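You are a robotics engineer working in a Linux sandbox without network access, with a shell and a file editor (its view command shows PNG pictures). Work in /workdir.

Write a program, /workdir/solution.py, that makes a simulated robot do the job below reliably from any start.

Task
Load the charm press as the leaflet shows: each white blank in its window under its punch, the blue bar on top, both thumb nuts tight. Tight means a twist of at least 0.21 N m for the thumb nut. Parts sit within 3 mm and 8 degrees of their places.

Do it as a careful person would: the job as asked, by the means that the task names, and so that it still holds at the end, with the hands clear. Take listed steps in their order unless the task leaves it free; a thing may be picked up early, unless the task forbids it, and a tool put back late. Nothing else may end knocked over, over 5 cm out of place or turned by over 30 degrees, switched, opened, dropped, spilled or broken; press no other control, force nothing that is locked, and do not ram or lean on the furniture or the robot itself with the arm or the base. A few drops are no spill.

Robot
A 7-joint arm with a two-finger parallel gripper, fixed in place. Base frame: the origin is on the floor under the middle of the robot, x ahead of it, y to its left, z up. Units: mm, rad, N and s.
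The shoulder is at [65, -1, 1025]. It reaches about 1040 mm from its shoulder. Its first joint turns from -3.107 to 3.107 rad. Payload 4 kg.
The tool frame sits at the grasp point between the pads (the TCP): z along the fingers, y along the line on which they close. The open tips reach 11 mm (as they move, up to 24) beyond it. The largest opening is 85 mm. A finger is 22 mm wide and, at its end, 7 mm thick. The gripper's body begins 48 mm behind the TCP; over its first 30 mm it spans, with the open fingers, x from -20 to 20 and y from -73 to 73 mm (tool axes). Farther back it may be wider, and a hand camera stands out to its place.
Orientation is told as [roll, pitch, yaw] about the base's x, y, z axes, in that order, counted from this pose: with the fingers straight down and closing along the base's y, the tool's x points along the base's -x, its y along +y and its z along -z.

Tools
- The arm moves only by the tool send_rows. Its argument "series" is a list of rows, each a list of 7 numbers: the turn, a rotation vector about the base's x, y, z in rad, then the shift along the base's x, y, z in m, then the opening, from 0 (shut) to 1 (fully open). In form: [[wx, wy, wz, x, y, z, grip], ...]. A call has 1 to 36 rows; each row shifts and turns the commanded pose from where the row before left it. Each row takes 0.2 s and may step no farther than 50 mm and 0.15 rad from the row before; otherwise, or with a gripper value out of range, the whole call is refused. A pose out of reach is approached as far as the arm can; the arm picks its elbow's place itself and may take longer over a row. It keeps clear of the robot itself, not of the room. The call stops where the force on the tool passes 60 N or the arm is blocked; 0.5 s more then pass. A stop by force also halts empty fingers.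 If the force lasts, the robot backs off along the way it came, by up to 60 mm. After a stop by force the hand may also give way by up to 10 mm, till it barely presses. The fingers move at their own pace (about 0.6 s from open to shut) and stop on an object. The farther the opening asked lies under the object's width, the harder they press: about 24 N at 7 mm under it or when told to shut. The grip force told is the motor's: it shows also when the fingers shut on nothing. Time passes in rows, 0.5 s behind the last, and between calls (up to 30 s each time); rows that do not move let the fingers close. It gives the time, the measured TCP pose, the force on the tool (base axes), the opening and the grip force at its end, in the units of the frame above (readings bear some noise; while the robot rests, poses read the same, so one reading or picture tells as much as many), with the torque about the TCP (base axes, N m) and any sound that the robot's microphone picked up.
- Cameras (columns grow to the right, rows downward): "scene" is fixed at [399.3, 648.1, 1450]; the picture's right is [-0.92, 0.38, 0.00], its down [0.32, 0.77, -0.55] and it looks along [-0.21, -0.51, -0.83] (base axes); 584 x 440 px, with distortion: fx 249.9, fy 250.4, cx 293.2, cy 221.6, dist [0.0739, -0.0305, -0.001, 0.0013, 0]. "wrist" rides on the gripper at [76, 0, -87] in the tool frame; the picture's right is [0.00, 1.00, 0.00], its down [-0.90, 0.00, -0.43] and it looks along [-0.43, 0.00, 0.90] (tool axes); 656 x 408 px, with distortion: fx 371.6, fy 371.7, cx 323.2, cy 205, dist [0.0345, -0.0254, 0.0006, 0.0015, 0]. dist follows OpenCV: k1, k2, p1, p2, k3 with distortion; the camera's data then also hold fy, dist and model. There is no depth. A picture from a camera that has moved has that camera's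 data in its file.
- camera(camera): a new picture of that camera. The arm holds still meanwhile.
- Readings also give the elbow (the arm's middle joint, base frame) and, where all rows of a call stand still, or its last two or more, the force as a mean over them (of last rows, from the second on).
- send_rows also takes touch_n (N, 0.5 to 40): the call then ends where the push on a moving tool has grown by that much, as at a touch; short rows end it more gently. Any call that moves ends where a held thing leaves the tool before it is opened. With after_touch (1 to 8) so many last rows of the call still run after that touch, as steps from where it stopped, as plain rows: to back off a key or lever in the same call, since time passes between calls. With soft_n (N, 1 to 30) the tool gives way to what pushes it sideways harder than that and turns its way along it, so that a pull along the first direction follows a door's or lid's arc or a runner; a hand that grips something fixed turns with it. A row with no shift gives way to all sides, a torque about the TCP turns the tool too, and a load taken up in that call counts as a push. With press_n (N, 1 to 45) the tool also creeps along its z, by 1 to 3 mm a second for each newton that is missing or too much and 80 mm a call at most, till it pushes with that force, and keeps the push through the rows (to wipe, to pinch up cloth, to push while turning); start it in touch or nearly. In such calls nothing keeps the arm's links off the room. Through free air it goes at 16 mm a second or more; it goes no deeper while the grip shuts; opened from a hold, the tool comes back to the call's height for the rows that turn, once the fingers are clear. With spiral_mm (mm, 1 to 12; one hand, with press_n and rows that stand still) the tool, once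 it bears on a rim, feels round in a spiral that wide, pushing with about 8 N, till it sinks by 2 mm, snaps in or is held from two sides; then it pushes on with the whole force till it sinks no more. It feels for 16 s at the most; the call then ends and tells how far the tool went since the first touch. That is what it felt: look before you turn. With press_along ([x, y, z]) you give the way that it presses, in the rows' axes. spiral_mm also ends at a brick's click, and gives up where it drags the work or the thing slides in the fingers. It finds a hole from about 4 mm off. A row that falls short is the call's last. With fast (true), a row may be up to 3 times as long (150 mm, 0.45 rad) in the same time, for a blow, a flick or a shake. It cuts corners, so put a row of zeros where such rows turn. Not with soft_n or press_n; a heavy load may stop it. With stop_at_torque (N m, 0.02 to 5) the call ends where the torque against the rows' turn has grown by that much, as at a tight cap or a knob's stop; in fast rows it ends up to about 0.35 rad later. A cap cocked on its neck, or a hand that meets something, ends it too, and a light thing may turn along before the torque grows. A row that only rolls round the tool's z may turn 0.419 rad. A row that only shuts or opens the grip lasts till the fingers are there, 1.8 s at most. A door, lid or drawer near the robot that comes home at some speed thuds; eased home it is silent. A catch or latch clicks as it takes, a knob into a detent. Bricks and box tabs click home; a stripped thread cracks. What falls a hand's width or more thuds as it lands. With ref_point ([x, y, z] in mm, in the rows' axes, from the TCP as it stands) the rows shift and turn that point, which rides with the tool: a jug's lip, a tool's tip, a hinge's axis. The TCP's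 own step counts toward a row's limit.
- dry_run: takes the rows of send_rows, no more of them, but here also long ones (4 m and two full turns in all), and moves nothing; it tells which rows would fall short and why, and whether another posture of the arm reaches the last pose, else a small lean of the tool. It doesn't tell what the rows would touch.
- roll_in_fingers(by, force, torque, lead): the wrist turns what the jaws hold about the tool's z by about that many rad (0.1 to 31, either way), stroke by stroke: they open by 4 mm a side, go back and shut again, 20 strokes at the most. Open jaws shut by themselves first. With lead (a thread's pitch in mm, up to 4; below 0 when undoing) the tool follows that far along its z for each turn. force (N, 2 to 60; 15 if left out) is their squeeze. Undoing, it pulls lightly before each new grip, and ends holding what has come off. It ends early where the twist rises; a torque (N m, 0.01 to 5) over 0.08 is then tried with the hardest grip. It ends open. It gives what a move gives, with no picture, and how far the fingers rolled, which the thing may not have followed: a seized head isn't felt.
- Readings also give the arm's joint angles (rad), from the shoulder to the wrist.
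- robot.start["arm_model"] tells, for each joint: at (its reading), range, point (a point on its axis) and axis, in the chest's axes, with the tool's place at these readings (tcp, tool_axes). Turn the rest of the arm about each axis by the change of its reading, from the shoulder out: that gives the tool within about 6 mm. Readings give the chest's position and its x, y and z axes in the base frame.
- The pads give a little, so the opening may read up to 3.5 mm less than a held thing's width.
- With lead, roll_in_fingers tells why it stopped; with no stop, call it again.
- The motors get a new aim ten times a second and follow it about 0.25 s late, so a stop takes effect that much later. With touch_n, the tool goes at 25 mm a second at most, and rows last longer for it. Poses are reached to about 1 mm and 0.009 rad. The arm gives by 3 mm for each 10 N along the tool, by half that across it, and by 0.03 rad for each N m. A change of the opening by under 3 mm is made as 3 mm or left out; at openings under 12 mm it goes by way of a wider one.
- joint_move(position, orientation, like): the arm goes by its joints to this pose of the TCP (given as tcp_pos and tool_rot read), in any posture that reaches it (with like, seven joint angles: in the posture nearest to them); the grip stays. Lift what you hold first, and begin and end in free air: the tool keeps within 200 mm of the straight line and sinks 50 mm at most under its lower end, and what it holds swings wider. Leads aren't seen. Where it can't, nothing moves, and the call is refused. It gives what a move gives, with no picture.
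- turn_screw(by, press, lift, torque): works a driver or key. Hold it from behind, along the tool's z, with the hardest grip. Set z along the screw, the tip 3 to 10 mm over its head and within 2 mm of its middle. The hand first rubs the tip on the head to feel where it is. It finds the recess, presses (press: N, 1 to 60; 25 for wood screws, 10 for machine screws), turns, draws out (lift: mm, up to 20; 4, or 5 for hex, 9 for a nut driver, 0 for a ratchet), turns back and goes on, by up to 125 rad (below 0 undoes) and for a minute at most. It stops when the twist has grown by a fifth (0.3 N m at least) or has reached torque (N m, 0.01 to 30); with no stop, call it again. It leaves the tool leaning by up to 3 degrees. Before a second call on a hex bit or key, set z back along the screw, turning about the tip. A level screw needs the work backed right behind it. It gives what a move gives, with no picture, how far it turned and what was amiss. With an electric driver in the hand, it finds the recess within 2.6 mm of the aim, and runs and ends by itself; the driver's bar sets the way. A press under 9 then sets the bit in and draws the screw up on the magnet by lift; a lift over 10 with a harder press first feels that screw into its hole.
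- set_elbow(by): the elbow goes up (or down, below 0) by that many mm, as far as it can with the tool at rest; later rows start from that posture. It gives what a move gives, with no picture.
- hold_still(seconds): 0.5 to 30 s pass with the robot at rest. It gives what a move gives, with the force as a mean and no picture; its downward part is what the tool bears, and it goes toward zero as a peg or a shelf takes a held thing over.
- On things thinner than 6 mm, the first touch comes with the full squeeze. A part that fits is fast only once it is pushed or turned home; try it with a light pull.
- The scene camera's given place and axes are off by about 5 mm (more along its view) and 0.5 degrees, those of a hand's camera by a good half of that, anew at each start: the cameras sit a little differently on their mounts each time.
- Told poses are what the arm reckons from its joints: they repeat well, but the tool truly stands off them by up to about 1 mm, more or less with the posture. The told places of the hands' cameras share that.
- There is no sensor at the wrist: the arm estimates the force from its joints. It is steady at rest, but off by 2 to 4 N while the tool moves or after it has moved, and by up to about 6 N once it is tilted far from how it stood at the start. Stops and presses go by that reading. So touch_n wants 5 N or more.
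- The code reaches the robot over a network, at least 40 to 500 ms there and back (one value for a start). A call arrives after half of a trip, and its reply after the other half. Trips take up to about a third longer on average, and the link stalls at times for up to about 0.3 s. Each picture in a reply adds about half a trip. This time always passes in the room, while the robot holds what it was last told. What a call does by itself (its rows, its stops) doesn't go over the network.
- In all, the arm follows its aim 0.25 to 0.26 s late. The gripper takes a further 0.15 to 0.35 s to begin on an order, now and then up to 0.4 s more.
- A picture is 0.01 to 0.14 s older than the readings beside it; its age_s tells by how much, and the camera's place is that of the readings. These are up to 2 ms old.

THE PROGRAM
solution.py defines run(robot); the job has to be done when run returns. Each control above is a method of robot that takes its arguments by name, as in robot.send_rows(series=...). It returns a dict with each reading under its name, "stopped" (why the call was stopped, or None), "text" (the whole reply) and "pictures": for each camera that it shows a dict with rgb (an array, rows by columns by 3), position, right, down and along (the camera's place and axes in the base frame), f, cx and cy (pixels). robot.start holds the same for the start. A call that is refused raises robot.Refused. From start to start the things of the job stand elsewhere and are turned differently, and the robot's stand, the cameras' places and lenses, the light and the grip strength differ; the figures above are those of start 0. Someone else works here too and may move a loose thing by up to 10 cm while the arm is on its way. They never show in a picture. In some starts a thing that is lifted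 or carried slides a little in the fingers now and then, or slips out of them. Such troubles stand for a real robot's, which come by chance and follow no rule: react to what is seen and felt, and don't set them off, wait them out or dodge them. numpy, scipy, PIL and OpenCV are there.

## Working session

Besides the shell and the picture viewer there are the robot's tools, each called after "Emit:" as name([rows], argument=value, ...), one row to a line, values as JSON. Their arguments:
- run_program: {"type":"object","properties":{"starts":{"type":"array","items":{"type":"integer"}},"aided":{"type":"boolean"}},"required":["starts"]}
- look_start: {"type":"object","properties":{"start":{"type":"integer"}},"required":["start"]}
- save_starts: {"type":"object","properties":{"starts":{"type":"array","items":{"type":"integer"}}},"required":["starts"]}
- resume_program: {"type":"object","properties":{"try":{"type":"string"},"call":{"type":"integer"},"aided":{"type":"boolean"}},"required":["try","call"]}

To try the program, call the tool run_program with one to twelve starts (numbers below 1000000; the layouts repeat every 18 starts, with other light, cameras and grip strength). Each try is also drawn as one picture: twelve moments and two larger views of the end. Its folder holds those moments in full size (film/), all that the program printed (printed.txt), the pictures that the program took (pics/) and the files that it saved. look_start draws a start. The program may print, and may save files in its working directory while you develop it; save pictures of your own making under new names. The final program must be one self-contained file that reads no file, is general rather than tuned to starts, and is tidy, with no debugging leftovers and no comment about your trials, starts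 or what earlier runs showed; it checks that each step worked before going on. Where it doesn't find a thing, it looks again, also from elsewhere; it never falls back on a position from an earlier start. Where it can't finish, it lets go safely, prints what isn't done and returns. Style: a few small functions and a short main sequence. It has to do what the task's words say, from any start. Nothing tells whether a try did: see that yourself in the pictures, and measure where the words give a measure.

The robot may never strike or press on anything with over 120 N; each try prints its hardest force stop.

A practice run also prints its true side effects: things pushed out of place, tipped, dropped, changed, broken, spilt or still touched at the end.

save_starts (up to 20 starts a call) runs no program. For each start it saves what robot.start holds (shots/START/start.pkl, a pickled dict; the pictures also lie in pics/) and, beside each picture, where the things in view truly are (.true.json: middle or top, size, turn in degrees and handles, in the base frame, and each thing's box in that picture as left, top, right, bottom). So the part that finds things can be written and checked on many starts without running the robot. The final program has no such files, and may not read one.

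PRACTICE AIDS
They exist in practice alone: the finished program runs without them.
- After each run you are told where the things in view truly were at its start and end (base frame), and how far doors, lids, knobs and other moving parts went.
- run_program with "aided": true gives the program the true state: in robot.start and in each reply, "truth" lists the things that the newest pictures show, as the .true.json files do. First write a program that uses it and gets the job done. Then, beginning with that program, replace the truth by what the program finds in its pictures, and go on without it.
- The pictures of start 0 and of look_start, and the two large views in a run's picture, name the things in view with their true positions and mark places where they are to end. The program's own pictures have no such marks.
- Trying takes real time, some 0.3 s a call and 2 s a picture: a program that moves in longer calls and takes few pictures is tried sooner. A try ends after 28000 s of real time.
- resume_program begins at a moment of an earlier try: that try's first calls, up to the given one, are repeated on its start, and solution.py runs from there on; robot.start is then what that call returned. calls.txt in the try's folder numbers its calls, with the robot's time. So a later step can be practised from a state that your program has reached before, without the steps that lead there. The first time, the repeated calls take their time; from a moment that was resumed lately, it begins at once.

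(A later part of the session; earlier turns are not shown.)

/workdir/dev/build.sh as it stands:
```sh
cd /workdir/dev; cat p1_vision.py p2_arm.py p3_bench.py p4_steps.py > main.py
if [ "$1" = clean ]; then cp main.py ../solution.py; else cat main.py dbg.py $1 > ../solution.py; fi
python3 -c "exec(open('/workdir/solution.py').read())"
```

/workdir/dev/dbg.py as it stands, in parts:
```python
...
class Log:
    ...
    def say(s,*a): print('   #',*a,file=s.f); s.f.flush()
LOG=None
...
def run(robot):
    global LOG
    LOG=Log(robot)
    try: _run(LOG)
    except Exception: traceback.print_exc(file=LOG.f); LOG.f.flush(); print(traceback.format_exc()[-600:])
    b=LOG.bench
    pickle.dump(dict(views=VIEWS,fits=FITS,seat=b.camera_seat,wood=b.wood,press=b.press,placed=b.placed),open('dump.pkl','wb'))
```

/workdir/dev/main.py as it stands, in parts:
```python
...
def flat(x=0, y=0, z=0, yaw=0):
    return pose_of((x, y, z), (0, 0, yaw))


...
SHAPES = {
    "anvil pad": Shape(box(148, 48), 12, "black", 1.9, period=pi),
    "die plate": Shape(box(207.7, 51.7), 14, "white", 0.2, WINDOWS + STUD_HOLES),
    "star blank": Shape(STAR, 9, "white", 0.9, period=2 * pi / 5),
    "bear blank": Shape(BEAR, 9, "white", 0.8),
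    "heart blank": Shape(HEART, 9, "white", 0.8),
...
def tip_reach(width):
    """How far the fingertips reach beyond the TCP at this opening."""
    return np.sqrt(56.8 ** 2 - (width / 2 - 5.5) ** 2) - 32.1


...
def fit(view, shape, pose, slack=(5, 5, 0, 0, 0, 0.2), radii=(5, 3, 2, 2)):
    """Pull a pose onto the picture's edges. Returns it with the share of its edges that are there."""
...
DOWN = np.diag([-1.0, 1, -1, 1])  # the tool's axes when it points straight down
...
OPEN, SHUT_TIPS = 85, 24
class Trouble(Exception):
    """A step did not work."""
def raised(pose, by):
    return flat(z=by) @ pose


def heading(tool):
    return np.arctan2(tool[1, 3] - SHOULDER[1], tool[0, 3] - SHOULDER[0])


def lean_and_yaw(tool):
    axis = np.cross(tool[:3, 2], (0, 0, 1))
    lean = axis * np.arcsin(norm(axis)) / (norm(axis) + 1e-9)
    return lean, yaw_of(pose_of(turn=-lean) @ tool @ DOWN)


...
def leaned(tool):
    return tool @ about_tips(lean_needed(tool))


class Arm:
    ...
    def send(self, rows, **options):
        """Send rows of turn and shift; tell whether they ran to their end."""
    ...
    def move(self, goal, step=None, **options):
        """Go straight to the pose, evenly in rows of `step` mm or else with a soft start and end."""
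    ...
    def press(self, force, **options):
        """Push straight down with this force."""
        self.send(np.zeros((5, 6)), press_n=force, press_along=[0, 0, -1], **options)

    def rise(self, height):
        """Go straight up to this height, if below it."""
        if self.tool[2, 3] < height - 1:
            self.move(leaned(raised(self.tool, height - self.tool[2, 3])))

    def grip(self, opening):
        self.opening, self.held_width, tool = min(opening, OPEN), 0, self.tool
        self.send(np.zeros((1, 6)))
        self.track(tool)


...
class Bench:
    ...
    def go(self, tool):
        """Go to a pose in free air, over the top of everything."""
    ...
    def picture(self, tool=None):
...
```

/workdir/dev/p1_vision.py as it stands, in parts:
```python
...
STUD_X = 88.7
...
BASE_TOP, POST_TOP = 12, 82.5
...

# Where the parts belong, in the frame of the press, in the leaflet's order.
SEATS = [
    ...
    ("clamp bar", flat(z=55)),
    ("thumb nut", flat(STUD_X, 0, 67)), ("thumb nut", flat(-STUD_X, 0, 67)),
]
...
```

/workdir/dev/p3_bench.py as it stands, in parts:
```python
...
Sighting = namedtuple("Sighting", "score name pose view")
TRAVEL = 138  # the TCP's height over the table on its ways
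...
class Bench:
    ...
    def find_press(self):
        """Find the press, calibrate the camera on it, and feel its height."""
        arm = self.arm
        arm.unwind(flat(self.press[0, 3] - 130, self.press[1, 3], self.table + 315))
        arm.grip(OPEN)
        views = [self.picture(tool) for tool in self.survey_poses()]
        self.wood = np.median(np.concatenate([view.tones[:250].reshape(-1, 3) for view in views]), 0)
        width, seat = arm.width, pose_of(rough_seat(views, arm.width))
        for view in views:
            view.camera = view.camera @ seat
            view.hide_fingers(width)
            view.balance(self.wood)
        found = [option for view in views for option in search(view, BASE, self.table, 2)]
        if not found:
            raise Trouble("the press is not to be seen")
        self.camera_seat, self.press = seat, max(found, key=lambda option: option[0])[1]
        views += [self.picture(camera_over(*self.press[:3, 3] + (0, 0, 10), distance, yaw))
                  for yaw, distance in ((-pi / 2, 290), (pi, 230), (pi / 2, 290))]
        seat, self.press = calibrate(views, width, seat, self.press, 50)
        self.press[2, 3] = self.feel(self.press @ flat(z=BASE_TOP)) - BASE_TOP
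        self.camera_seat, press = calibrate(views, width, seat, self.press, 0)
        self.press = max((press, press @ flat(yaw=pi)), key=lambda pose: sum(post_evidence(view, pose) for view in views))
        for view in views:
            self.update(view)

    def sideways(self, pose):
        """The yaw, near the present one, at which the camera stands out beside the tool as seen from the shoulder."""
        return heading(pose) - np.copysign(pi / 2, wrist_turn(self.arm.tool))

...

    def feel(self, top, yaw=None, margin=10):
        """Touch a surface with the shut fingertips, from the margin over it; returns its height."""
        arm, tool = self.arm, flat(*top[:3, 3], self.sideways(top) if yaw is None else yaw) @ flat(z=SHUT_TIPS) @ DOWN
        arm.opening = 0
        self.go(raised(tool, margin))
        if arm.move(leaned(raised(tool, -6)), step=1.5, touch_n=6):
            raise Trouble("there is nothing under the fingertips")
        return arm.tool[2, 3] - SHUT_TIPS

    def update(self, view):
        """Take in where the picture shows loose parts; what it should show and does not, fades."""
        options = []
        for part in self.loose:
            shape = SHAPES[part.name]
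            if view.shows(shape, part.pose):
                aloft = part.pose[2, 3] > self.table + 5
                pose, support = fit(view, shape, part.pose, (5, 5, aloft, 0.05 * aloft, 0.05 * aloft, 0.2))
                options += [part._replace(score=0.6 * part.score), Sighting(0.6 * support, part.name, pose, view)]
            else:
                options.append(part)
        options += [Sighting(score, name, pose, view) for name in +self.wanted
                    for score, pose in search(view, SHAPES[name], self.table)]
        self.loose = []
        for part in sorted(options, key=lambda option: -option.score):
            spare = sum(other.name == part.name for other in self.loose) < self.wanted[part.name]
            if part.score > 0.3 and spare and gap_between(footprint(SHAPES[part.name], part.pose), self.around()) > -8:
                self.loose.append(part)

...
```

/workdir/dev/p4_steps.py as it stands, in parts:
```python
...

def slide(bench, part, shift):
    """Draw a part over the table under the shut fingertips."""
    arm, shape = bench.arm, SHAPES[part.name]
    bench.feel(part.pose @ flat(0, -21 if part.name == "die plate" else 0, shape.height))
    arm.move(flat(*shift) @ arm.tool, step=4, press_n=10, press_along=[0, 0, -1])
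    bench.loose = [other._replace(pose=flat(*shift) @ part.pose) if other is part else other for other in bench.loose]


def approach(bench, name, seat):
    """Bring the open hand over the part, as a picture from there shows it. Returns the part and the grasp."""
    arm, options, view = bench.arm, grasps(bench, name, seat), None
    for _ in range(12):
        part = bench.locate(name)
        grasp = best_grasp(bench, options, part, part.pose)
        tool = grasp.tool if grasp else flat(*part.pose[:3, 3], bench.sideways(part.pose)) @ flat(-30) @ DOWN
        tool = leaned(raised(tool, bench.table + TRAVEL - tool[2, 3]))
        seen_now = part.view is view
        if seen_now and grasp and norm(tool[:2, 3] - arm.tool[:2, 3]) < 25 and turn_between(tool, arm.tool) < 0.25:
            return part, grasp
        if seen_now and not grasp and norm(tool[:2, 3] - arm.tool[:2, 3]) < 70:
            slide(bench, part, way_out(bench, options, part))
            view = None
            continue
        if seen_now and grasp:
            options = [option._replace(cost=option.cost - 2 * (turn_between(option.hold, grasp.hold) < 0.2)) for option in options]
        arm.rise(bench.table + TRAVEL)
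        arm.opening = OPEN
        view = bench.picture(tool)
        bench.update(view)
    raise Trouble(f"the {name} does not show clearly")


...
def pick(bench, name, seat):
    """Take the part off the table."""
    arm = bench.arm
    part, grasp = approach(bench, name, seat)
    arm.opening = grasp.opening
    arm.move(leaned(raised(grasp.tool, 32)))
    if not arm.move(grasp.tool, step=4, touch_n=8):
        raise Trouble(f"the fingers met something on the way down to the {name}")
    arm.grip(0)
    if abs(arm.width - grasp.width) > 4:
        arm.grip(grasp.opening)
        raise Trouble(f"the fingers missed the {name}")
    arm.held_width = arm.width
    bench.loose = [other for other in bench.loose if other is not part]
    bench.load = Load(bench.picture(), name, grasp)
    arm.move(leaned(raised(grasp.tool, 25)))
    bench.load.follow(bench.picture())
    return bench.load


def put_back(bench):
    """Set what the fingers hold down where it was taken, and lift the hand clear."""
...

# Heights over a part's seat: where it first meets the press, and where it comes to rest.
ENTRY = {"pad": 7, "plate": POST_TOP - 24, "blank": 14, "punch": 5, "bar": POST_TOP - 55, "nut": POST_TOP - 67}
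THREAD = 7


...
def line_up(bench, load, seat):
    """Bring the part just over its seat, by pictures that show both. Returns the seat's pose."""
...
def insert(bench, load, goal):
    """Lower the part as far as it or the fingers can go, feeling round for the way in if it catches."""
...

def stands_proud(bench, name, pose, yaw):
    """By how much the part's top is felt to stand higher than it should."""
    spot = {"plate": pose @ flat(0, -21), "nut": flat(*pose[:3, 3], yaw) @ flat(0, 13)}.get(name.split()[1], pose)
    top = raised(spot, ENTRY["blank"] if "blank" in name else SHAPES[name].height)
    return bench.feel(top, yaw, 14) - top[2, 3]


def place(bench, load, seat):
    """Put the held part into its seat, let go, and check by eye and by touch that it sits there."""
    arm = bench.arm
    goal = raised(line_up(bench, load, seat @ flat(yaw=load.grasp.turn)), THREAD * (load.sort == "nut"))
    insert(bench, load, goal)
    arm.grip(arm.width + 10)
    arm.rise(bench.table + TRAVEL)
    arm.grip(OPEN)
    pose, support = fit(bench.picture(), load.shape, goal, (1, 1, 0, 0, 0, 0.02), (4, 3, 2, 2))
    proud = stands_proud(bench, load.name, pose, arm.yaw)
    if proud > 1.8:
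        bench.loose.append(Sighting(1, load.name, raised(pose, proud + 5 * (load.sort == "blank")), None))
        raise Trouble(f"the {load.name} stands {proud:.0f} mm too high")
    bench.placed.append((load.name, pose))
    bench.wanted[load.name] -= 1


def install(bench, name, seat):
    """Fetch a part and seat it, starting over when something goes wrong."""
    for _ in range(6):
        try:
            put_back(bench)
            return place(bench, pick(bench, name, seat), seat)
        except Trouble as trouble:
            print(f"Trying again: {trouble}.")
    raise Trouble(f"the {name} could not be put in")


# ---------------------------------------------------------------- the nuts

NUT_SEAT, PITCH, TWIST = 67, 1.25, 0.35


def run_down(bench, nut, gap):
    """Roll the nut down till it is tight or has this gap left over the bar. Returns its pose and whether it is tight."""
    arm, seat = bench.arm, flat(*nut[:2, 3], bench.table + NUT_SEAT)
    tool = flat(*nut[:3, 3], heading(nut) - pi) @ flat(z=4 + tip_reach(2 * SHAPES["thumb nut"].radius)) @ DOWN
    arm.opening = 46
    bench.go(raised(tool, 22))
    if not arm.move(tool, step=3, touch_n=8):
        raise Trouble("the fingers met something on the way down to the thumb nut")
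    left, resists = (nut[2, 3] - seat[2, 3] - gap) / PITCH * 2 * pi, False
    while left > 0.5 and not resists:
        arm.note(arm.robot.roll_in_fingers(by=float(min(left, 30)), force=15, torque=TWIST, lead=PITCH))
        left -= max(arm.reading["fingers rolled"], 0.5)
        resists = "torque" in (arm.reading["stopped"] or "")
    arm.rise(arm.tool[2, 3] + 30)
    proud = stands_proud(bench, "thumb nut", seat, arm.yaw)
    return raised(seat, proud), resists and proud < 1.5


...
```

Emit:
run_program(starts=[0], aided=true)

```text
start 0: the program ran to its end; ended at 3 s after 1 calls; force stops 0; side effects: none; picture: runs/012_start0/film.png
truly, at the start (base frame, mm): anvil pad middle [576.0, 518.0, 741.0], turned 170.0 degrees; die plate middle [719.0, 295.0, 742.0], turned 98.0 degrees; heart blank middle [453.0, 486.0, 739.0], turned -124.0 degrees; heart punch middle [574.0, -103.0, 746.0], turned 42.0 degrees; bear blank middle [438.0, 194.0, 739.0], turned -77.0 degrees; bear punch middle [592.0, 11.0, 746.0], turned -51.0 degrees; star blank middle [617.0, 353.0, 739.0], turned -57.0 degrees; star punch middle [460.0, 76.0, 746.0], turned -176.0 degrees; clamp bar middle [665.0, -38.0, 741.0], turned -86.0 degrees; thumb nut middle [482.0, -37.0, 742.0], turned -138.0 degrees; thumb nut middle [544.0, 139.0, 742.0], turned -104.0 degrees
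truly, at the end (base frame, mm): anvil pad middle [576.0, 518.0, 741.0], turned 170.0 degrees; die plate middle [719.0, 295.0, 742.0], turned 98.0 degrees; heart blank middle [453.0, 486.0, 739.0], turned -124.0 degrees; heart punch middle [574.0, -103.0, 746.0], turned 42.0 degrees; bear blank middle [438.0, 194.0, 739.0], turned -77.0 degrees; bear punch middle [592.0, 11.0, 746.0], turned -51.0 degrees; star blank middle [617.0, 353.0, 739.0], turned -57.0 degrees; star punch middle [460.0, 76.0, 746.0], turned -176.0 degrees; clamp bar middle [665.0, -38.0, 741.0], turned -86.0 degrees; thumb nut middle [482.0, -37.0, 742.0], turned -138.0 degrees; thumb nut middle [544.0, 139.0, 742.0], turned -104.0 degrees
{'stopped': 'the jaws are shut, and hold nothing', 'time_s': 3.0, 'tcp_pos': [127.3, 353.6, 1108.1], 'tool_rot': [0.0, 0.0, 0.0], 'ft_force': [0.1, 0.1, 0.1], 'mean force': [0.07, 0.07, 0.01], 'moment': [0.01, 0.02, -0.01], 'width': 0.0, 'finger_force': 19.5, 'joint angles': [1.372, 0.112, -0.007, 1.539, 0.0, 1.491, 1.761], 'elbow': [75.0, 45.0, 1443.1], 'chest position': [-0.1, 0.1, 1024.9], 'chest axes': [[1.0, 0.0, 0.0], [0.0, 1.0, 0.0], [0.0, 0.0, 1.0]], 'fingers rolled': 0.0, 'strokes': 0, 'truth': [{'name': 'anvil pad', 'centre': [576.0, 518.0, 741.0], 'size': [148.0, 48.0, 12.0], 'yaw': 170.0, 'tilt': 0, 'foot_top_z': [735.0, 747.0]}, {'name': 'die plate', 'centre': [719.0, 295.0, 742.0], 'size': [208.0, 52.0, 14.0], 'yaw': 98.0, 'tilt': 0, 'foot_top_z': [735.0, 749.0]}, {'name': 'heart blank', 'centre': [453.0, 486.0, 739.0], 'size': [40.0, 34.0, 9.0], 'yaw': -124.0, 'tilt': 0, 'foot_top_z': [735.0, 744.0]}, {'name': 'heart punch', 'centre': [574.0, -103.0, 746.0], 'size': [40.0, 34.0, 22.0], 'yaw': 42.0, 'tilt': 0, 'foot_top_z': [735.0, 757.0]}, {'name':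 'bear blank', 'centre': [438.0, 194.0, 739.0], 'size': [45.0, 37.0, 9.0], 'yaw': -77.0, 'tilt': 0, 'foot_top_z': [735.0, 744.0]}, {'name': 'bear punch', 'centre': [592.0, 11.0, 746.0], 'size': [45.0, 37.0, 22.0], 'yaw': -51.0, 'tilt': 0, 'foot_top_z': [735.0, 757.0]}, {'name': 'star blank', 'centre': [617.0, 353.0, 739.0], 'size': [38.0, 36.0, 9.0], 'yaw': -57.0, 'tilt': 0, 'foot_top_z': [735.0, 744.0]}, {'name': 'star punch', 'centre': [460.0, 76.0, 746.0], 'size': [38.0, 36.0, 22.0], 'yaw': -176.0, 'tilt': 0, 'foot_top_z': [735.0, 757.0]}, {'name': 'clamp bar', 'centre': [665.0, -38.0, 741.0], 'size': [208.0, 32.0, 12.0], 'yaw': -86.0, 'tilt': 0, 'foot_top_z': [735.0, 747.0]}, {'name': 'thumb nut', 'centre': [482.0, -37.0, 742.0], 'size': [30.0, 29.0, 14.0], 'yaw': -138.0, 'tilt': 0, 'foot_top_z': [735.0, 749.0]}, {'name': 'thumb nut', 'centre': [544.0, 139.0, 742.0], 'size': [30.0, 29.0, 14.0], 'yaw': -104.0, 'tilt': 0, 'foot_top_z': [735.0, 749.0]}]}
```

```bash
cd /workdir/dev; export OMP_NUM_THREADS=1; cat > x4.py <<'E'
_run0=_run
def _run(robot):
    _run0(robot); b=LOG.bench; arm=b.arm; nuts=[p for n,p in b.placed if n=='thumb nut']
    for nut,way in zip(nuts,(-1,1)):
        tool=flat(*nut[:2,3],b.table+67,heading(nut)-pi)@flat(z=4+tip_reach(29))@DOWN
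        arm.opening=46; b.go(raised(tool,22)); arm.move(tool,step=3,touch_n=8); arm.grip(0); v=b.picture()
        fit(v,SHAPES['thumb nut'],flat(*nut[:2,3],b.table+67)); out=[]
        for k in range(22):
            arm.send(np.array([[0,0,way*(.006 if k else 0),0,0,0]]+[[0]*6]*2)); out.append((round(arm.reading['joint angles'][6],3),arm.reading['moment'][2]))
        LOG.say('TWIST',way,out); arm.grip(46); arm.rise(900)
E
sh build.sh x4.py
```

```text
(no output)
```

Emit:
run_program(starts=[22,24,27,32])

```text
start 22: the program ran to its end; ended at 484 s after 240 calls; force stops 0; side effects: none; picture: runs/013_start22/film.png
truly, at the start (base frame, mm): anvil pad middle [600.0, 346.0, 741.0], turned 12.0 degrees; die plate middle [792.0, 241.0, 742.0], turned -84.0 degrees; heart blank middle [523.0, 429.0, 739.0], turned 108.0 degrees; heart punch middle [755.0, 89.0, 746.0], turned -62.0 degrees; bear blank middle [581.0, 145.0, 739.0], turned -137.0 degrees; bear punch middle [543.0, -321.0, 746.0], turned -153.0 degrees; star blank middle [503.0, 170.0, 739.0], turned -87.0 degrees; star punch middle [496.0, -146.0, 746.0], turned 17.0 degrees; clamp bar middle [702.0, -104.0, 741.0], turned 169.0 degrees; thumb nut middle [559.0, -141.0, 742.0], turned -84.0 degrees; thumb nut middle [654.0, -227.0, 742.0], turned -119.0 degrees
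truly, at the end (base frame, mm): anvil pad middle [664.0, 100.0, 753.0], turned 90.0 degrees; die plate middle [663.0, 100.0, 766.0], turned -90.0 degrees; heart blank middle [523.0, 429.0, 739.0], turned 108.0 degrees; heart punch middle [755.0, 89.0, 746.0], turned -62.0 degrees; bear blank middle [581.0, 145.0, 739.0], turned -137.0 degrees; bear punch middle [543.0, -321.0, 746.0], turned -153.0 degrees; star blank middle [663.0, 47.0, 763.0], turned -163.0 degrees; star punch middle [496.0, -146.0, 746.0], turned 17.0 degrees; clamp bar middle [702.0, -104.0, 741.0], turned 169.0 degrees; thumb nut middle [559.0, -141.0, 742.0], turned -84.0 degrees; thumb nut middle [654.0, -227.0, 742.0], turned -119.0 degrees
Trying again: there is nothing under the fingertips.
Trying again: the star blank is not to be seen.
Trying again: the star blank is not to be seen.
Trying again: the star blank is not to be seen.
Trying again: the star blank is not to be seen.
Trying again: the star blank is not to be seen.
Traceback (most recent call last):
  File "solution.py", line 1063, in run
    try: _run(LOG)
         ~~~~^^^^^
  File "solution.py", line 1069, in _run
    _run0(robot); b=LOG.bench; arm=b.arm; nuts=[p for n,p in b.placed if n=='thumb nut']
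    ~~~~~^^^^^^^
  File "solution.py", line 988, in run
    install(bench, name, seat)
    ~~~~~~~^^^^^^^^^^^^^^^^^^^
  File "solution.py", line 945, in install
    raise Trouble(f"the {name} could not be put in")
<run_path>.Trouble: the star blank could not be put in

start 24: the program ran to its end; ended at 468 s after 233 calls; force stops 0; side effects: none; picture: runs/013_start24/film.png
truly, at the start (base frame, mm): anvil pad middle [617.0, 506.0, 741.0], turned -119.0 degrees; die plate middle [628.0, 300.0, 742.0], turned -83.0 degrees; heart blank middle [442.0, 464.0, 739.0], turned 94.0 degrees; heart punch middle [469.0, 19.0, 746.0], turned 72.0 degrees; bear blank middle [344.0, 438.0, 739.0], turned -7.0 degrees; bear punch middle [420.0, 242.0, 746.0], turned -94.0 degrees; star blank middle [522.0, 407.0, 739.0], turned -96.0 degrees; star punch middle [385.0, 143.0, 746.0], turned -106.0 degrees; clamp bar middle [614.0, -13.0, 741.0], turned -91.0 degrees; thumb nut middle [359.0, 254.0, 742.0], turned 0.0 degrees; thumb nut middle [430.0, -136.0, 742.0], turned 145.0 degrees; leaflet middle [822.0, 208.0, 868.0], turned -85.0 degrees
truly, at the end (base frame, mm): anvil pad middle [514.0, 251.0, 753.0], turned -90.0 degrees; die plate middle [513.0, 250.0, 766.0], turned -90.0 degrees; heart blank middle [442.0, 464.0, 739.0], turned 94.0 degrees; heart punch middle [469.0, 19.0, 746.0], turned 72.0 degrees; bear blank middle [344.0, 438.0, 739.0], turned -7.0 degrees; bear punch middle [420.0, 242.0, 746.0], turned -94.0 degrees; star blank middle [515.0, 199.0, 763.0], turned -91.0 degrees; star punch middle [385.0, 143.0, 746.0], turned -106.0 degrees; clamp bar middle [614.0, -13.0, 741.0], turned -91.0 degrees; thumb nut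 middle [359.0, 254.0, 742.0], turned 0.0 degrees; thumb nut middle [430.0, -136.0, 742.0], turned 145.0 degrees
Trying again: the fingers missed the die plate.
Trying again: there is nothing under the fingertips.
Trying again: the star blank is not to be seen.
Trying again: the star blank is not to be seen.
Trying again: the star blank is not to be seen.
Trying again: the star blank is not to be seen.
Trying again: the star blank is not to be seen.
Traceback (most recent call last):
  File "solution.py", line 1063, in run
    try: _run(LOG)
         ~~~~^^^^^
  File "solution.py", line 1069, in _run
    _run0(robot); b=LOG.bench; arm=b.arm; nuts=[p for n,p in b.placed if n=='thumb nut']
    ~~~~~^^^^^^^
  File "solution.py", line 988, in run
    install(bench, name, seat)
    ~~~~~~~^^^^^^^^^^^^^^^^^^^
  File "solution.py", line 945, in install
    raise Trouble(f"the {name} could not be put in")
<run_path>.Trouble: the star blank could not be put in

start 27: the program ran to its end; ended at 453 s after 233 calls; force stops 0; side effects: none; picture: runs/013_start27/film.png
truly, at the start (base frame, mm): anvil pad middle [631.0, 396.0, 741.0], turned -4.0 degrees; die plate middle [797.0, 255.0, 742.0], turned -89.0 degrees; heart blank middle [592.0, 103.0, 739.0], turned 10.0 degrees; heart punch middle [623.0, -69.0, 746.0], turned -40.0 degrees; bear blank middle [599.0, 511.0, 739.0], turned 180.0 degrees; bear punch middle [567.0, -151.0, 746.0], turned -174.0 degrees; star blank middle [522.0, 271.0, 739.0], turned -90.0 degrees; star punch middle [532.0, 21.0, 746.0], turned 18.0 degrees; clamp bar middle [738.0, 11.0, 741.0], turned 63.0 degrees; thumb nut middle [509.0, -118.0, 742.0], turned -169.0 degrees; thumb nut middle [547.0, -223.0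, 742.0], turned 113.0 degrees
truly, at the end (base frame, mm): anvil pad middle [664.0, 150.0, 753.0], turned 90.0 degrees; die plate middle [664.0, 150.0, 766.0], turned -90.0 degrees; heart blank middle [592.0, 103.0, 739.0], turned 10.0 degrees; heart punch middle [623.0, -69.0, 746.0], turned -40.0 degrees; bear blank middle [599.0, 511.0, 739.0], turned 180.0 degrees; bear punch middle [567.0, -151.0, 746.0], turned -174.0 degrees; star blank middle [665.0, 99.0, 763.0], turned -90.0 degrees; star punch middle [532.0, 21.0, 746.0], turned 18.0 degrees; clamp bar middle [738.0, 11.0, 741.0], turned 63.0 degrees; thumb nut middle [509.0, -118.0, 742.0], turned -169.0 degrees; thumb nut middle [547.0, -223.0, 742.0], turned 113.0 degrees
Trying again: there is nothing under the fingertips.
Trying again: the star blank is not to be seen.
Trying again: the star blank is not to be seen.
Trying again: the star blank is not to be seen.
Trying again: the star blank is not to be seen.
Trying again: the star blank is not to be seen.
Traceback (most recent call last):
  File "solution.py", line 1063, in run
    try: _run(LOG)
         ~~~~^^^^^
  File "solution.py", line 1069, in _run
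    _run0(robot); b=LOG.bench; arm=b.arm; nuts=[p for n,p in b.placed if n=='thumb nut']
    ~~~~~^^^^^^^
  File "solution.py", line 988, in run
    install(bench, name, seat)
    ~~~~~~~^^^^^^^^^^^^^^^^^^^
  File "solution.py", line 945, in install
    raise Trouble(f"the {name} could not be put in")
<run_path>.Trouble: the star blank could not be put in

start 32: the program ran to its end; ended at 470 s after 224 calls; force stops 0; side effects: none; picture: runs/013_start32/film.png
truly, at the start (base frame, mm): anvil pad middle [602.0, 496.0, 741.0], turned -164.0 degrees; die plate middle [753.0, 235.0, 742.0], turned -79.0 degrees; heart blank middle [643.0, 380.0, 739.0], turned -151.0 degrees; heart punch middle [491.0, 201.0, 746.0], turned -145.0 degrees; bear blank middle [563.0, 384.0, 739.0], turned 38.0 degrees; bear punch middle [564.0, 195.0, 746.0], turned -45.0 degrees; star blank middle [569.0, 305.0, 739.0], turned -107.0 degrees; star punch middle [506.0, 34.0, 746.0], turned 18.0 degrees; clamp bar middle [697.0, -120.0, 741.0], turned 28.0 degrees; thumb nut middle [604.0, -14.0, 742.0], turned -128.0 degrees; thumb nut middle [563.0, 110.0, 742.0], turned -66.0 degrees
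truly, at the end (base frame, mm): anvil pad middle [664.0, 149.0, 753.0], turned 90.0 degrees; die plate middle [663.0, 150.0, 766.0], turned -90.0 degrees; heart blank middle [643.0, 380.0, 739.0], turned -151.0 degrees; heart punch middle [491.0, 201.0, 746.0], turned -145.0 degrees; bear blank middle [563.0, 384.0, 739.0], turned 38.0 degrees; bear punch middle [564.0, 195.0, 746.0], turned -45.0 degrees; star blank middle [665.0, 99.0, 763.0], turned -90.0 degrees; star punch middle [506.0, 34.0, 746.0], turned 18.0 degrees; clamp bar middle [697.0, -120.0, 741.0], turned 28.0 degrees; thumb nut middle [604.0, -14.0, 742.0], turned -128.0 degrees; thumb nut middle [563.0, 110.0, 742.0], turned -66.0 degrees
Trying again: there is nothing under the fingertips.
Trying again: the star blank is not to be seen.
Trying again: the star blank is not to be seen.
Trying again: the star blank is not to be seen.
Trying again: the star blank is not to be seen.
Trying again: the star blank is not to be seen.
Traceback (most recent call last):
  File "solution.py", line 1063, in run
    try: _run(LOG)
         ~~~~^^^^^
  File "solution.py", line 1069, in _run
    _run0(robot); b=LOG.bench; arm=b.arm; nuts=[p for n,p in b.placed if n=='thumb nut']
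    ~~~~~^^^^^^^
  File "solution.py", line 988, in run
    install(bench, name, seat)
    ~~~~~~~^^^^^^^^^^^^^^^^^^^
  File "solution.py", line 945, in install
    raise Trouble(f"the {name} could not be put in")
<run_path>.Trouble: the star blank could not be put in
```

```bash
cd /workdir/dev; export OMP_NUM_THREADS=1; python3 - <<'E'
s=open('p3_bench.py').read()
old=s[s.index("    def feel("):s.index("    def update(")]
s=s.replace(old,'''    def feel(self, top, yaw=None):
        """Touch a surface with the shut fingertips; returns its height, or minus infinity if there is none."""
        arm, tool = self.arm, flat(*top[:3, 3], self.sideways(top) if yaw is None else yaw) @ flat(z=SHUT_TIPS) @ DOWN
        arm.opening = 0
        self.go(raised(tool, self.table + TRAVEL - tool[2, 3]))
        missed = all(arm.move(leaned(raised(tool, height)), step=step, touch_n=force)
                     for height, step, force in ((7, 5, 9), (-7, 1.5, 6)))
        return -np.inf if missed else arm.tool[2, 3] - SHUT_TIPS

''')
s=s.replace('''        self.press[2, 3] = self.feel(self.press @ flat(z=BASE_TOP)) - BASE_TOP
''','''        height = self.feel(self.press @ flat(z=BASE_TOP)) - BASE_TOP
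        if abs(height - self.table) > 5:
            raise Trouble("the press is not felt where it is seen")
        self.press[2, 3] = height
''')
open('p3_bench.py','w').write(s)

s=open('p4_steps.py').read()
s=s.replace('''    bench.feel(part.pose @ flat(0, -21 if part.name == "die plate" else 0, shape.height))
    arm.move(''','''    if abs(bench.feel(top_of(part.name, part.pose)) - part.pose[2, 3] - SHAPES[part.name].height) > 4:
        raise Trouble(f"the fingertips missed the {part.name}")
    arm.move(''').replace('''    arm, shape = bench.arm, SHAPES[part.name]
    if abs(bench.feel''','''    arm = bench.arm
    if abs(bench.feel''')
s=s.replace('''def slide(bench''','''def top_of(name, pose):
    """A solid spot on the part's top."""
    return pose @ flat(0, -21 if name == "die plate" else 0, SHAPES[name].height)


def slide(bench''')
old=s[s.index("def stands_proud("):s.index("# ---------------------------------------------------------------- the nuts")]
s=s.replace(old,'''def place(bench, load, seat):
    """Put the held part into its seat and let go."""
    insert(bench, load, line_up(bench, load, seat))
    bench.arm.grip(bench.arm.width + 10)


def stands_proud(bench, name, pose, yaw):
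    """By how much the part's top is felt to stand higher than it would at this pose."""
    top = top_of(name, flat(*pose[:3, 3], yaw) @ flat(0, 13) if name == "thumb nut" else pose)
    return bench.feel(top, yaw) - top[2, 3]


def sits(bench, load, seat):
    """Check by eye and by touch that the part has come to rest in its seat, and note where it is."""
    arm, goal = bench.arm, bench.press @ seat
    tool = flat(*(goal @ load.hold)[:2, 3], bench.table + TRAVEL, lean_and_yaw(goal @ load.hold)[1]) @ DOWN
    arm.rise(bench.table + TRAVEL)
    arm.opening = OPEN
    pose, support = fit(bench.picture(tool), load.shape, goal, (1.5, 1.5, 0, 0, 0, 0.03), (5, 3, 2, 2))
    proud = stands_proud(bench, load.name, pose, arm.yaw)
    if -2.5 < proud < (6.5 if load.sort == "blank" else 1.8):
        bench.placed.append((load.name, pose))
        bench.wanted[load.name] -= 1
        return True
    if proud > 0:
        bench.loose.append(Sighting(1, load.name, raised(pose, proud), None))
    print(f"Trying again: the {load.name} is not in its seat.")
    return False


def install(bench, name, seat):
    """Fetch a part and seat it, starting over when something goes wrong."""
    for _ in range(6):
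        load = None
        try:
            put_back(bench)
            load = pick(bench, name, seat)
            place(bench, load, seat @ flat(yaw=load.grasp.turn))
        except Trouble as trouble:
            print(f"Trying again: {trouble}.")
        if load and not bench.arm.held_width and sits(bench, load, seat @ flat(yaw=load.grasp.turn)):
            return
    raise Trouble(f"the {name} could not be put in")


''')
s=s.replace('''# Heights over a part's seat: where it first meets the press, and where it comes to rest.
''','''# How far over its seat each sort of part first meets the press.
''').replace('''"nut": POST_TOP - 67}
THREAD = 7
''','''"nut": POST_TOP - 74}
''')
s=s.replace("    return raised(seat, proud), resists and proud < 1.5","    if proud < -5:\n        raise Trouble(\"a thumb nut is not on its stud\")\n    return raised(seat, proud), resists and proud < 1.5")
s=s.replace("    arm.rise(arm.tool[2, 3] + 30)\n","    arm.rise(bench.table + TRAVEL)\n")
open('p4_steps.py','w').write(s)
s=open('p1_vision.py').read()
s=s.replace("flat(STUD_X, 0, 67)","flat(STUD_X, 0, 74)").replace("flat(-STUD_X, 0, 67)","flat(-STUD_X, 0, 74)")
s=s.replace("# Where the parts belong, in the frame of the press, in the leaflet's order.","# Where the parts are put, in the frame of the press and in the leaflet's order; the nuts on the start of their threads.")
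open('p1_vision.py','w').write(s)
s=open('dbg.py').read()
s=s.replace("print(traceback.format_exc()[-600:])","print(traceback.format_exc()[-130:])")
open('dbg.py','w').write(s)
E
sh build.sh x4.py; grep -h -E "SLID|stands_proud|insert|fit place" ../runs/013_*/log.txt | cut -c1-120;  grep -h -A3 "fit place star" ../runs/013_*22/log.txt | cut -c1-170
```

```text
   # insert anvil pad left 0.4 goal [   0.     0.2   12.    -0.    -0.  -179.9]
   # fit place anvil pad [ 0.5 -0.4  0.   0.   0.   0.1] 0.60
   # stands_proud anvil pad -0.1 [  -0.5    0.6   12.    -0.    -0.  -179.8]
   # insert die plate left 0.2 goal [ 0.   0.2 24.   0.   0.  -0. ]
   # fit place die plate [ 0.3  0.4  0.   0.   0.  -0. ] 0.81
   # stands_proud die plate -0.1 [ 0.3  0.7 24.   0.   0.  -0. ]
   # insert star blank left 10.0 goal [50.9  0.5 24.   0.   0.  72. ]
   # fit place star blank [-0.1 -0.1  0.   0.   0.  -0.6] 0.48
   # insert anvil pad left 0.3 goal [  0.    0.2  12.    0.    0.  180. ]
   # fit place anvil pad [ 0.3 -0.4  0.   0.   0.   0.1] 0.72
   # stands_proud anvil pad -0.2 [  -0.3    0.6   12.    -0.    -0.  -180. ]
   # insert die plate left -0.4 goal [ 0.1  0.  24.   0.   0.   0. ]
   # fit place die plate [-0.9  0.2  0.   0.   0.  -0.1] 0.77
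   # stands_proud die plate -0.2 [-0.8  0.3 24.   0.   0.  -0.1]
   # insert star blank left 9.9 goal [ 50.8   0.3  24.    0.    0.  144. ]
   # fit place star blank [ 0.2  0.3  0.   0.   0.  -1.1] 0.59
   # insert anvil pad left 0.2 goal [ 0.4  0.3 12.   0.   0.   0. ]
   # fit place anvil pad [-0.9  0.6  0.   0.   0.  -0. ] 0.72
   # stands_proud anvil pad -0.1 [-0.5  0.9 12.   0.   0.   0. ]
   # insert die plate left -0.1 goal [ 0.3  0.1 24.   0.   0.   0. ]
   # fit place die plate [-0.2  0.6  0.   0.   0.  -0.1] 0.82
   # stands_proud die plate 0.0 [ 0.1  0.7 24.   0.   0.  -0.1]
   # insert star blank left 10.0 goal [ 51.    0.5  24.    0.    0.  143.9]
   # fit place star blank [ 0.6 -0.   0.   0.   0.   1.3] 0.56
   # insert anvil pad left -0.3 goal [ 0.3  0.4 12.   0.   0.  -0. ]
   # fit place anvil pad [0.  0.3 0.  0.  0.  0. ] 0.61
   # stands_proud anvil pad -0.2 [ 0.4  0.7 12.   0.   0.  -0. ]
   # insert die plate left -0.3 goal [ 0.4  0.3 24.   0.   0.  -0. ]
   # fit place die plate [ 0.2  0.4  0.   0.   0.  -0.1] 0.78
   # stands_proud die plate -0.3 [ 0.6  0.7 24.   0.   0.  -0.1]
   # insert star blank left 10.1 goal [  51.     0.5   24.    -0.    -0.  -144.1]
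   # fit place star blank [ 0.2 -0.2  0.   0.   0.   1.4] 0.52
   # fit place star blank [-0.1 -0.1  0.   0.   0.  -0.6] 0.48
108 > n=4 d=[0.4, 2.5, -61.8] g=0 t 198.5 [663.3  48.4 810.1] F [ 0.   0.1 -0.5] M-0.01 w 0.0  
109 > touch_n=6 n=14 d=[0.0, 0.0, -20.0] g=0 t 202.0 [663.7  48.3 791.2] F [-1.   1.7  1.8] M0.03 w 0.0  
   # TROUBLE there is nothing under the fingertips
```

Emit:
run_program(starts=[22,27,33,34])

```text
start 22: the program ran to its end; ended at 1317 s after 632 calls; force stops 0; side effects: press nut0 is still touched; picture: runs/014_start22/film.png
truly, at the start (base frame, mm): anvil pad middle [600.0, 346.0, 741.0], turned 12.0 degrees; die plate middle [792.0, 241.0, 742.0], turned -84.0 degrees; heart blank middle [523.0, 429.0, 739.0], turned 108.0 degrees; heart punch middle [755.0, 89.0, 746.0], turned -62.0 degrees; bear blank middle [581.0, 145.0, 739.0], turned -137.0 degrees; bear punch middle [543.0, -321.0, 746.0], turned -153.0 degrees; star blank middle [503.0, 170.0, 739.0], turned -87.0 degrees; star punch middle [496.0, -146.0, 746.0], turned 17.0 degrees; clamp bar middle [702.0, -104.0, 741.0], turned 169.0 degrees; thumb nut middle [559.0, -141.0, 742.0], turned -84.0 degrees; thumb nut middle [654.0, -227.0, 742.0], turned -119.0 degrees
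truly, at the end (base frame, mm): anvil pad middle [663.0, 99.0, 753.0], turned 90.0 degrees; die plate middle [664.0, 100.0, 766.0], turned -90.0 degrees; heart punch middle [663.0, 151.0, 779.0], turned -90.0 degrees; bear blank middle [665.0, 100.0, 763.0], turned -90.0 degrees; bear punch middle [665.0, 100.0, 779.0], turned -90.0 degrees; star blank middle [665.0, 47.0, 763.0], turned -162.0 degrees; star punch middle [662.0, 50.0, 779.0], turned 54.0 degrees; clamp bar middle [663.0, 99.0, 796.0], turned -90.0 degrees; thumb nut middle [663.0, 11.0, 816.0], turned -73.0 degrees; thumb nut middle [663.0, 189.0, 811.0], turned 126.0 degrees; leaflet middle [996.0, 93.0, 868.0], turned -101.0 degrees
", line 1001, in tighten
    raise Trouble("a thumb nut does not come tight")
<run_path>.Trouble: a thumb nut does not come tight

start 27: the program ran to its end; ended at 950 s after 382 calls; force stops 0; side effects: none; picture: runs/014_start27/film.png
truly, at the start (base frame, mm): anvil pad middle [631.0, 396.0, 741.0], turned -4.0 degrees; die plate middle [797.0, 255.0, 742.0], turned -89.0 degrees; heart blank middle [592.0, 103.0, 739.0], turned 10.0 degrees; heart punch middle [623.0, -69.0, 746.0], turned -40.0 degrees; bear blank middle [599.0, 511.0, 739.0], turned 180.0 degrees; bear punch middle [567.0, -151.0, 746.0], turned -174.0 degrees; star blank middle [522.0, 271.0, 739.0], turned -90.0 degrees; star punch middle [532.0, 21.0, 746.0], turned 18.0 degrees; clamp bar middle [738.0, 11.0, 741.0], turned 63.0 degrees; thumb nut middle [509.0, -118.0, 742.0], turned -169.0 degrees; thumb nut middle [547.0, -223.0, 742.0], turned 113.0 degrees
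truly, at the end (base frame, mm): anvil pad middle [664.0, 150.0, 753.0], turned 90.0 degrees; die plate middle [664.0, 150.0, 766.0], turned -90.0 degrees; heart punch middle [663.0, 201.0, 779.0], turned -91.0 degrees; bear punch middle [665.0, 150.0, 779.0], turned -89.0 degrees; star punch middle [663.0, 100.0, 779.0], turned 54.0 degrees; clamp bar middle [663.0, 150.0, 797.0], turned -90.0 degrees; thumb nut middle [663.0, 239.0, 811.0], turned 20.0 degrees; leaflet middle [947.0, 280.0, 868.0], turned -88.0 degrees; party hat middle [658.0, 585.0, 753.0], turned -90.0 degrees; bear ear middle [553.0, 585.0, 745.0], turned -90.0 degrees
py", line 987, in run_down
    raise Trouble("a thumb nut is not on its stud")
<run_path>.Trouble: a thumb nut is not on its stud

start 33: the program ran to its end; ended at 1025 s after 514 calls; force stops 0; side effects: none; picture: runs/014_start33/film.png
truly, at the start (base frame, mm): anvil pad middle [512.0, 379.0, 741.0], turned -86.0 degrees; die plate middle [602.0, 246.0, 742.0], turned -99.0 degrees; heart blank middle [421.0, 346.0, 739.0], turned -76.0 degrees; heart punch middle [408.0, -85.0, 746.0], turned -76.0 degrees; bear blank middle [461.0, 536.0, 739.0], turned 11.0 degrees; bear punch middle [434.0, 33.0, 746.0], turned 82.0 degrees; star blank middle [334.0, 243.0, 739.0], turned -89.0 degrees; star punch middle [421.0, 214.0, 746.0], turned -11.0 degrees; clamp bar middle [638.0, -88.0, 741.0], turned 82.0 degrees; thumb nut middle [358.0, 183.0, 742.0], turned 11.0 degrees; thumb nut middle [361.0, 95.0, 742.0], turned -156.0 degrees
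truly, at the end (base frame, mm): anvil pad middle [514.0, 150.0, 753.0], turned -90.0 degrees; die plate middle [513.0, 150.0, 766.0], turned -90.0 degrees; heart punch middle [513.0, 201.0, 779.0], turned -90.0 degrees; bear punch middle [515.0, 150.0, 779.0], turned -90.0 degrees; star blank middle [516.0, 99.0, 763.0], turned -90.0 degrees; star punch middle [515.0, 101.0, 779.0], turned -18.0 degrees; clamp bar middle [513.0, 150.0, 796.0], turned -90.0 degrees; thumb nut middle [513.0, 239.0, 811.0], turned -140.0 degrees; thumb nut middle [513.0, 61.0, 816.0], turned -154.0 degrees; leaflet middle [823.0, 50.0, 868.0], turned -96.0 degrees
Trying again: the part slipped out of the fingers.
Trying again: the thumb nut is not in its seat.
py", line 987, in run_down
    raise Trouble("a thumb nut is not on its stud")
<run_path>.Trouble: a thumb nut is not on its stud

start 34: the program ran to its end; ended at 1353 s after 598 calls; force stops 0; side effects: none; picture: runs/014_start34/film.png
truly, at the start (base frame, mm): anvil pad middle [538.0, 383.0, 741.0], turned 47.0 degrees; die plate middle [699.0, 334.0, 742.0], turned -106.0 degrees; heart blank middle [482.0, 501.0, 739.0], turned 176.0 degrees; heart punch middle [442.0, 9.0, 746.0], turned -173.0 degrees; bear blank middle [466.0, 169.0, 739.0], turned 169.0 degrees; bear punch middle [515.0, -34.0, 746.0], turned 41.0 degrees; star blank middle [409.0, 250.0, 739.0], turned -83.0 degrees; star punch middle [637.0, 37.0, 746.0], turned 56.0 degrees; clamp bar middle [710.0, 81.0, 741.0], turned -86.0 degrees; thumb nut middle [627.0, 135.0, 742.0], turned 143.0 degrees; thumb nut middle [419.0, -120.0, 742.0], turned 36.0 degrees
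truly, at the end (base frame, mm): die plate middle [563.0, 150.0, 766.0], turned -90.0 degrees; bear blank middle [565.0, 150.0, 763.0], turned -89.0 degrees; bear punch middle [565.0, 150.0, 779.0], turned -90.0 degrees; star blank middle [566.0, 100.0, 763.0], turned -90.0 degrees; star punch middle [563.0, 98.0, 779.0], turned 126.0 degrees; clamp bar middle [563.0, 150.0, 796.0], turned -90.0 degrees; thumb nut middle [563.0, 61.0, 816.0], turned 125.0 degrees; thumb nut middle [563.0, 239.0, 811.0], turned -76.0 degrees; leaflet middle [887.0, 63.0, 868.0], turned -84.0 degrees
", line 1001, in tighten
    raise Trouble("a thumb nut does not come tight")
<run_path>.Trouble: a thumb nut does not come tight
```

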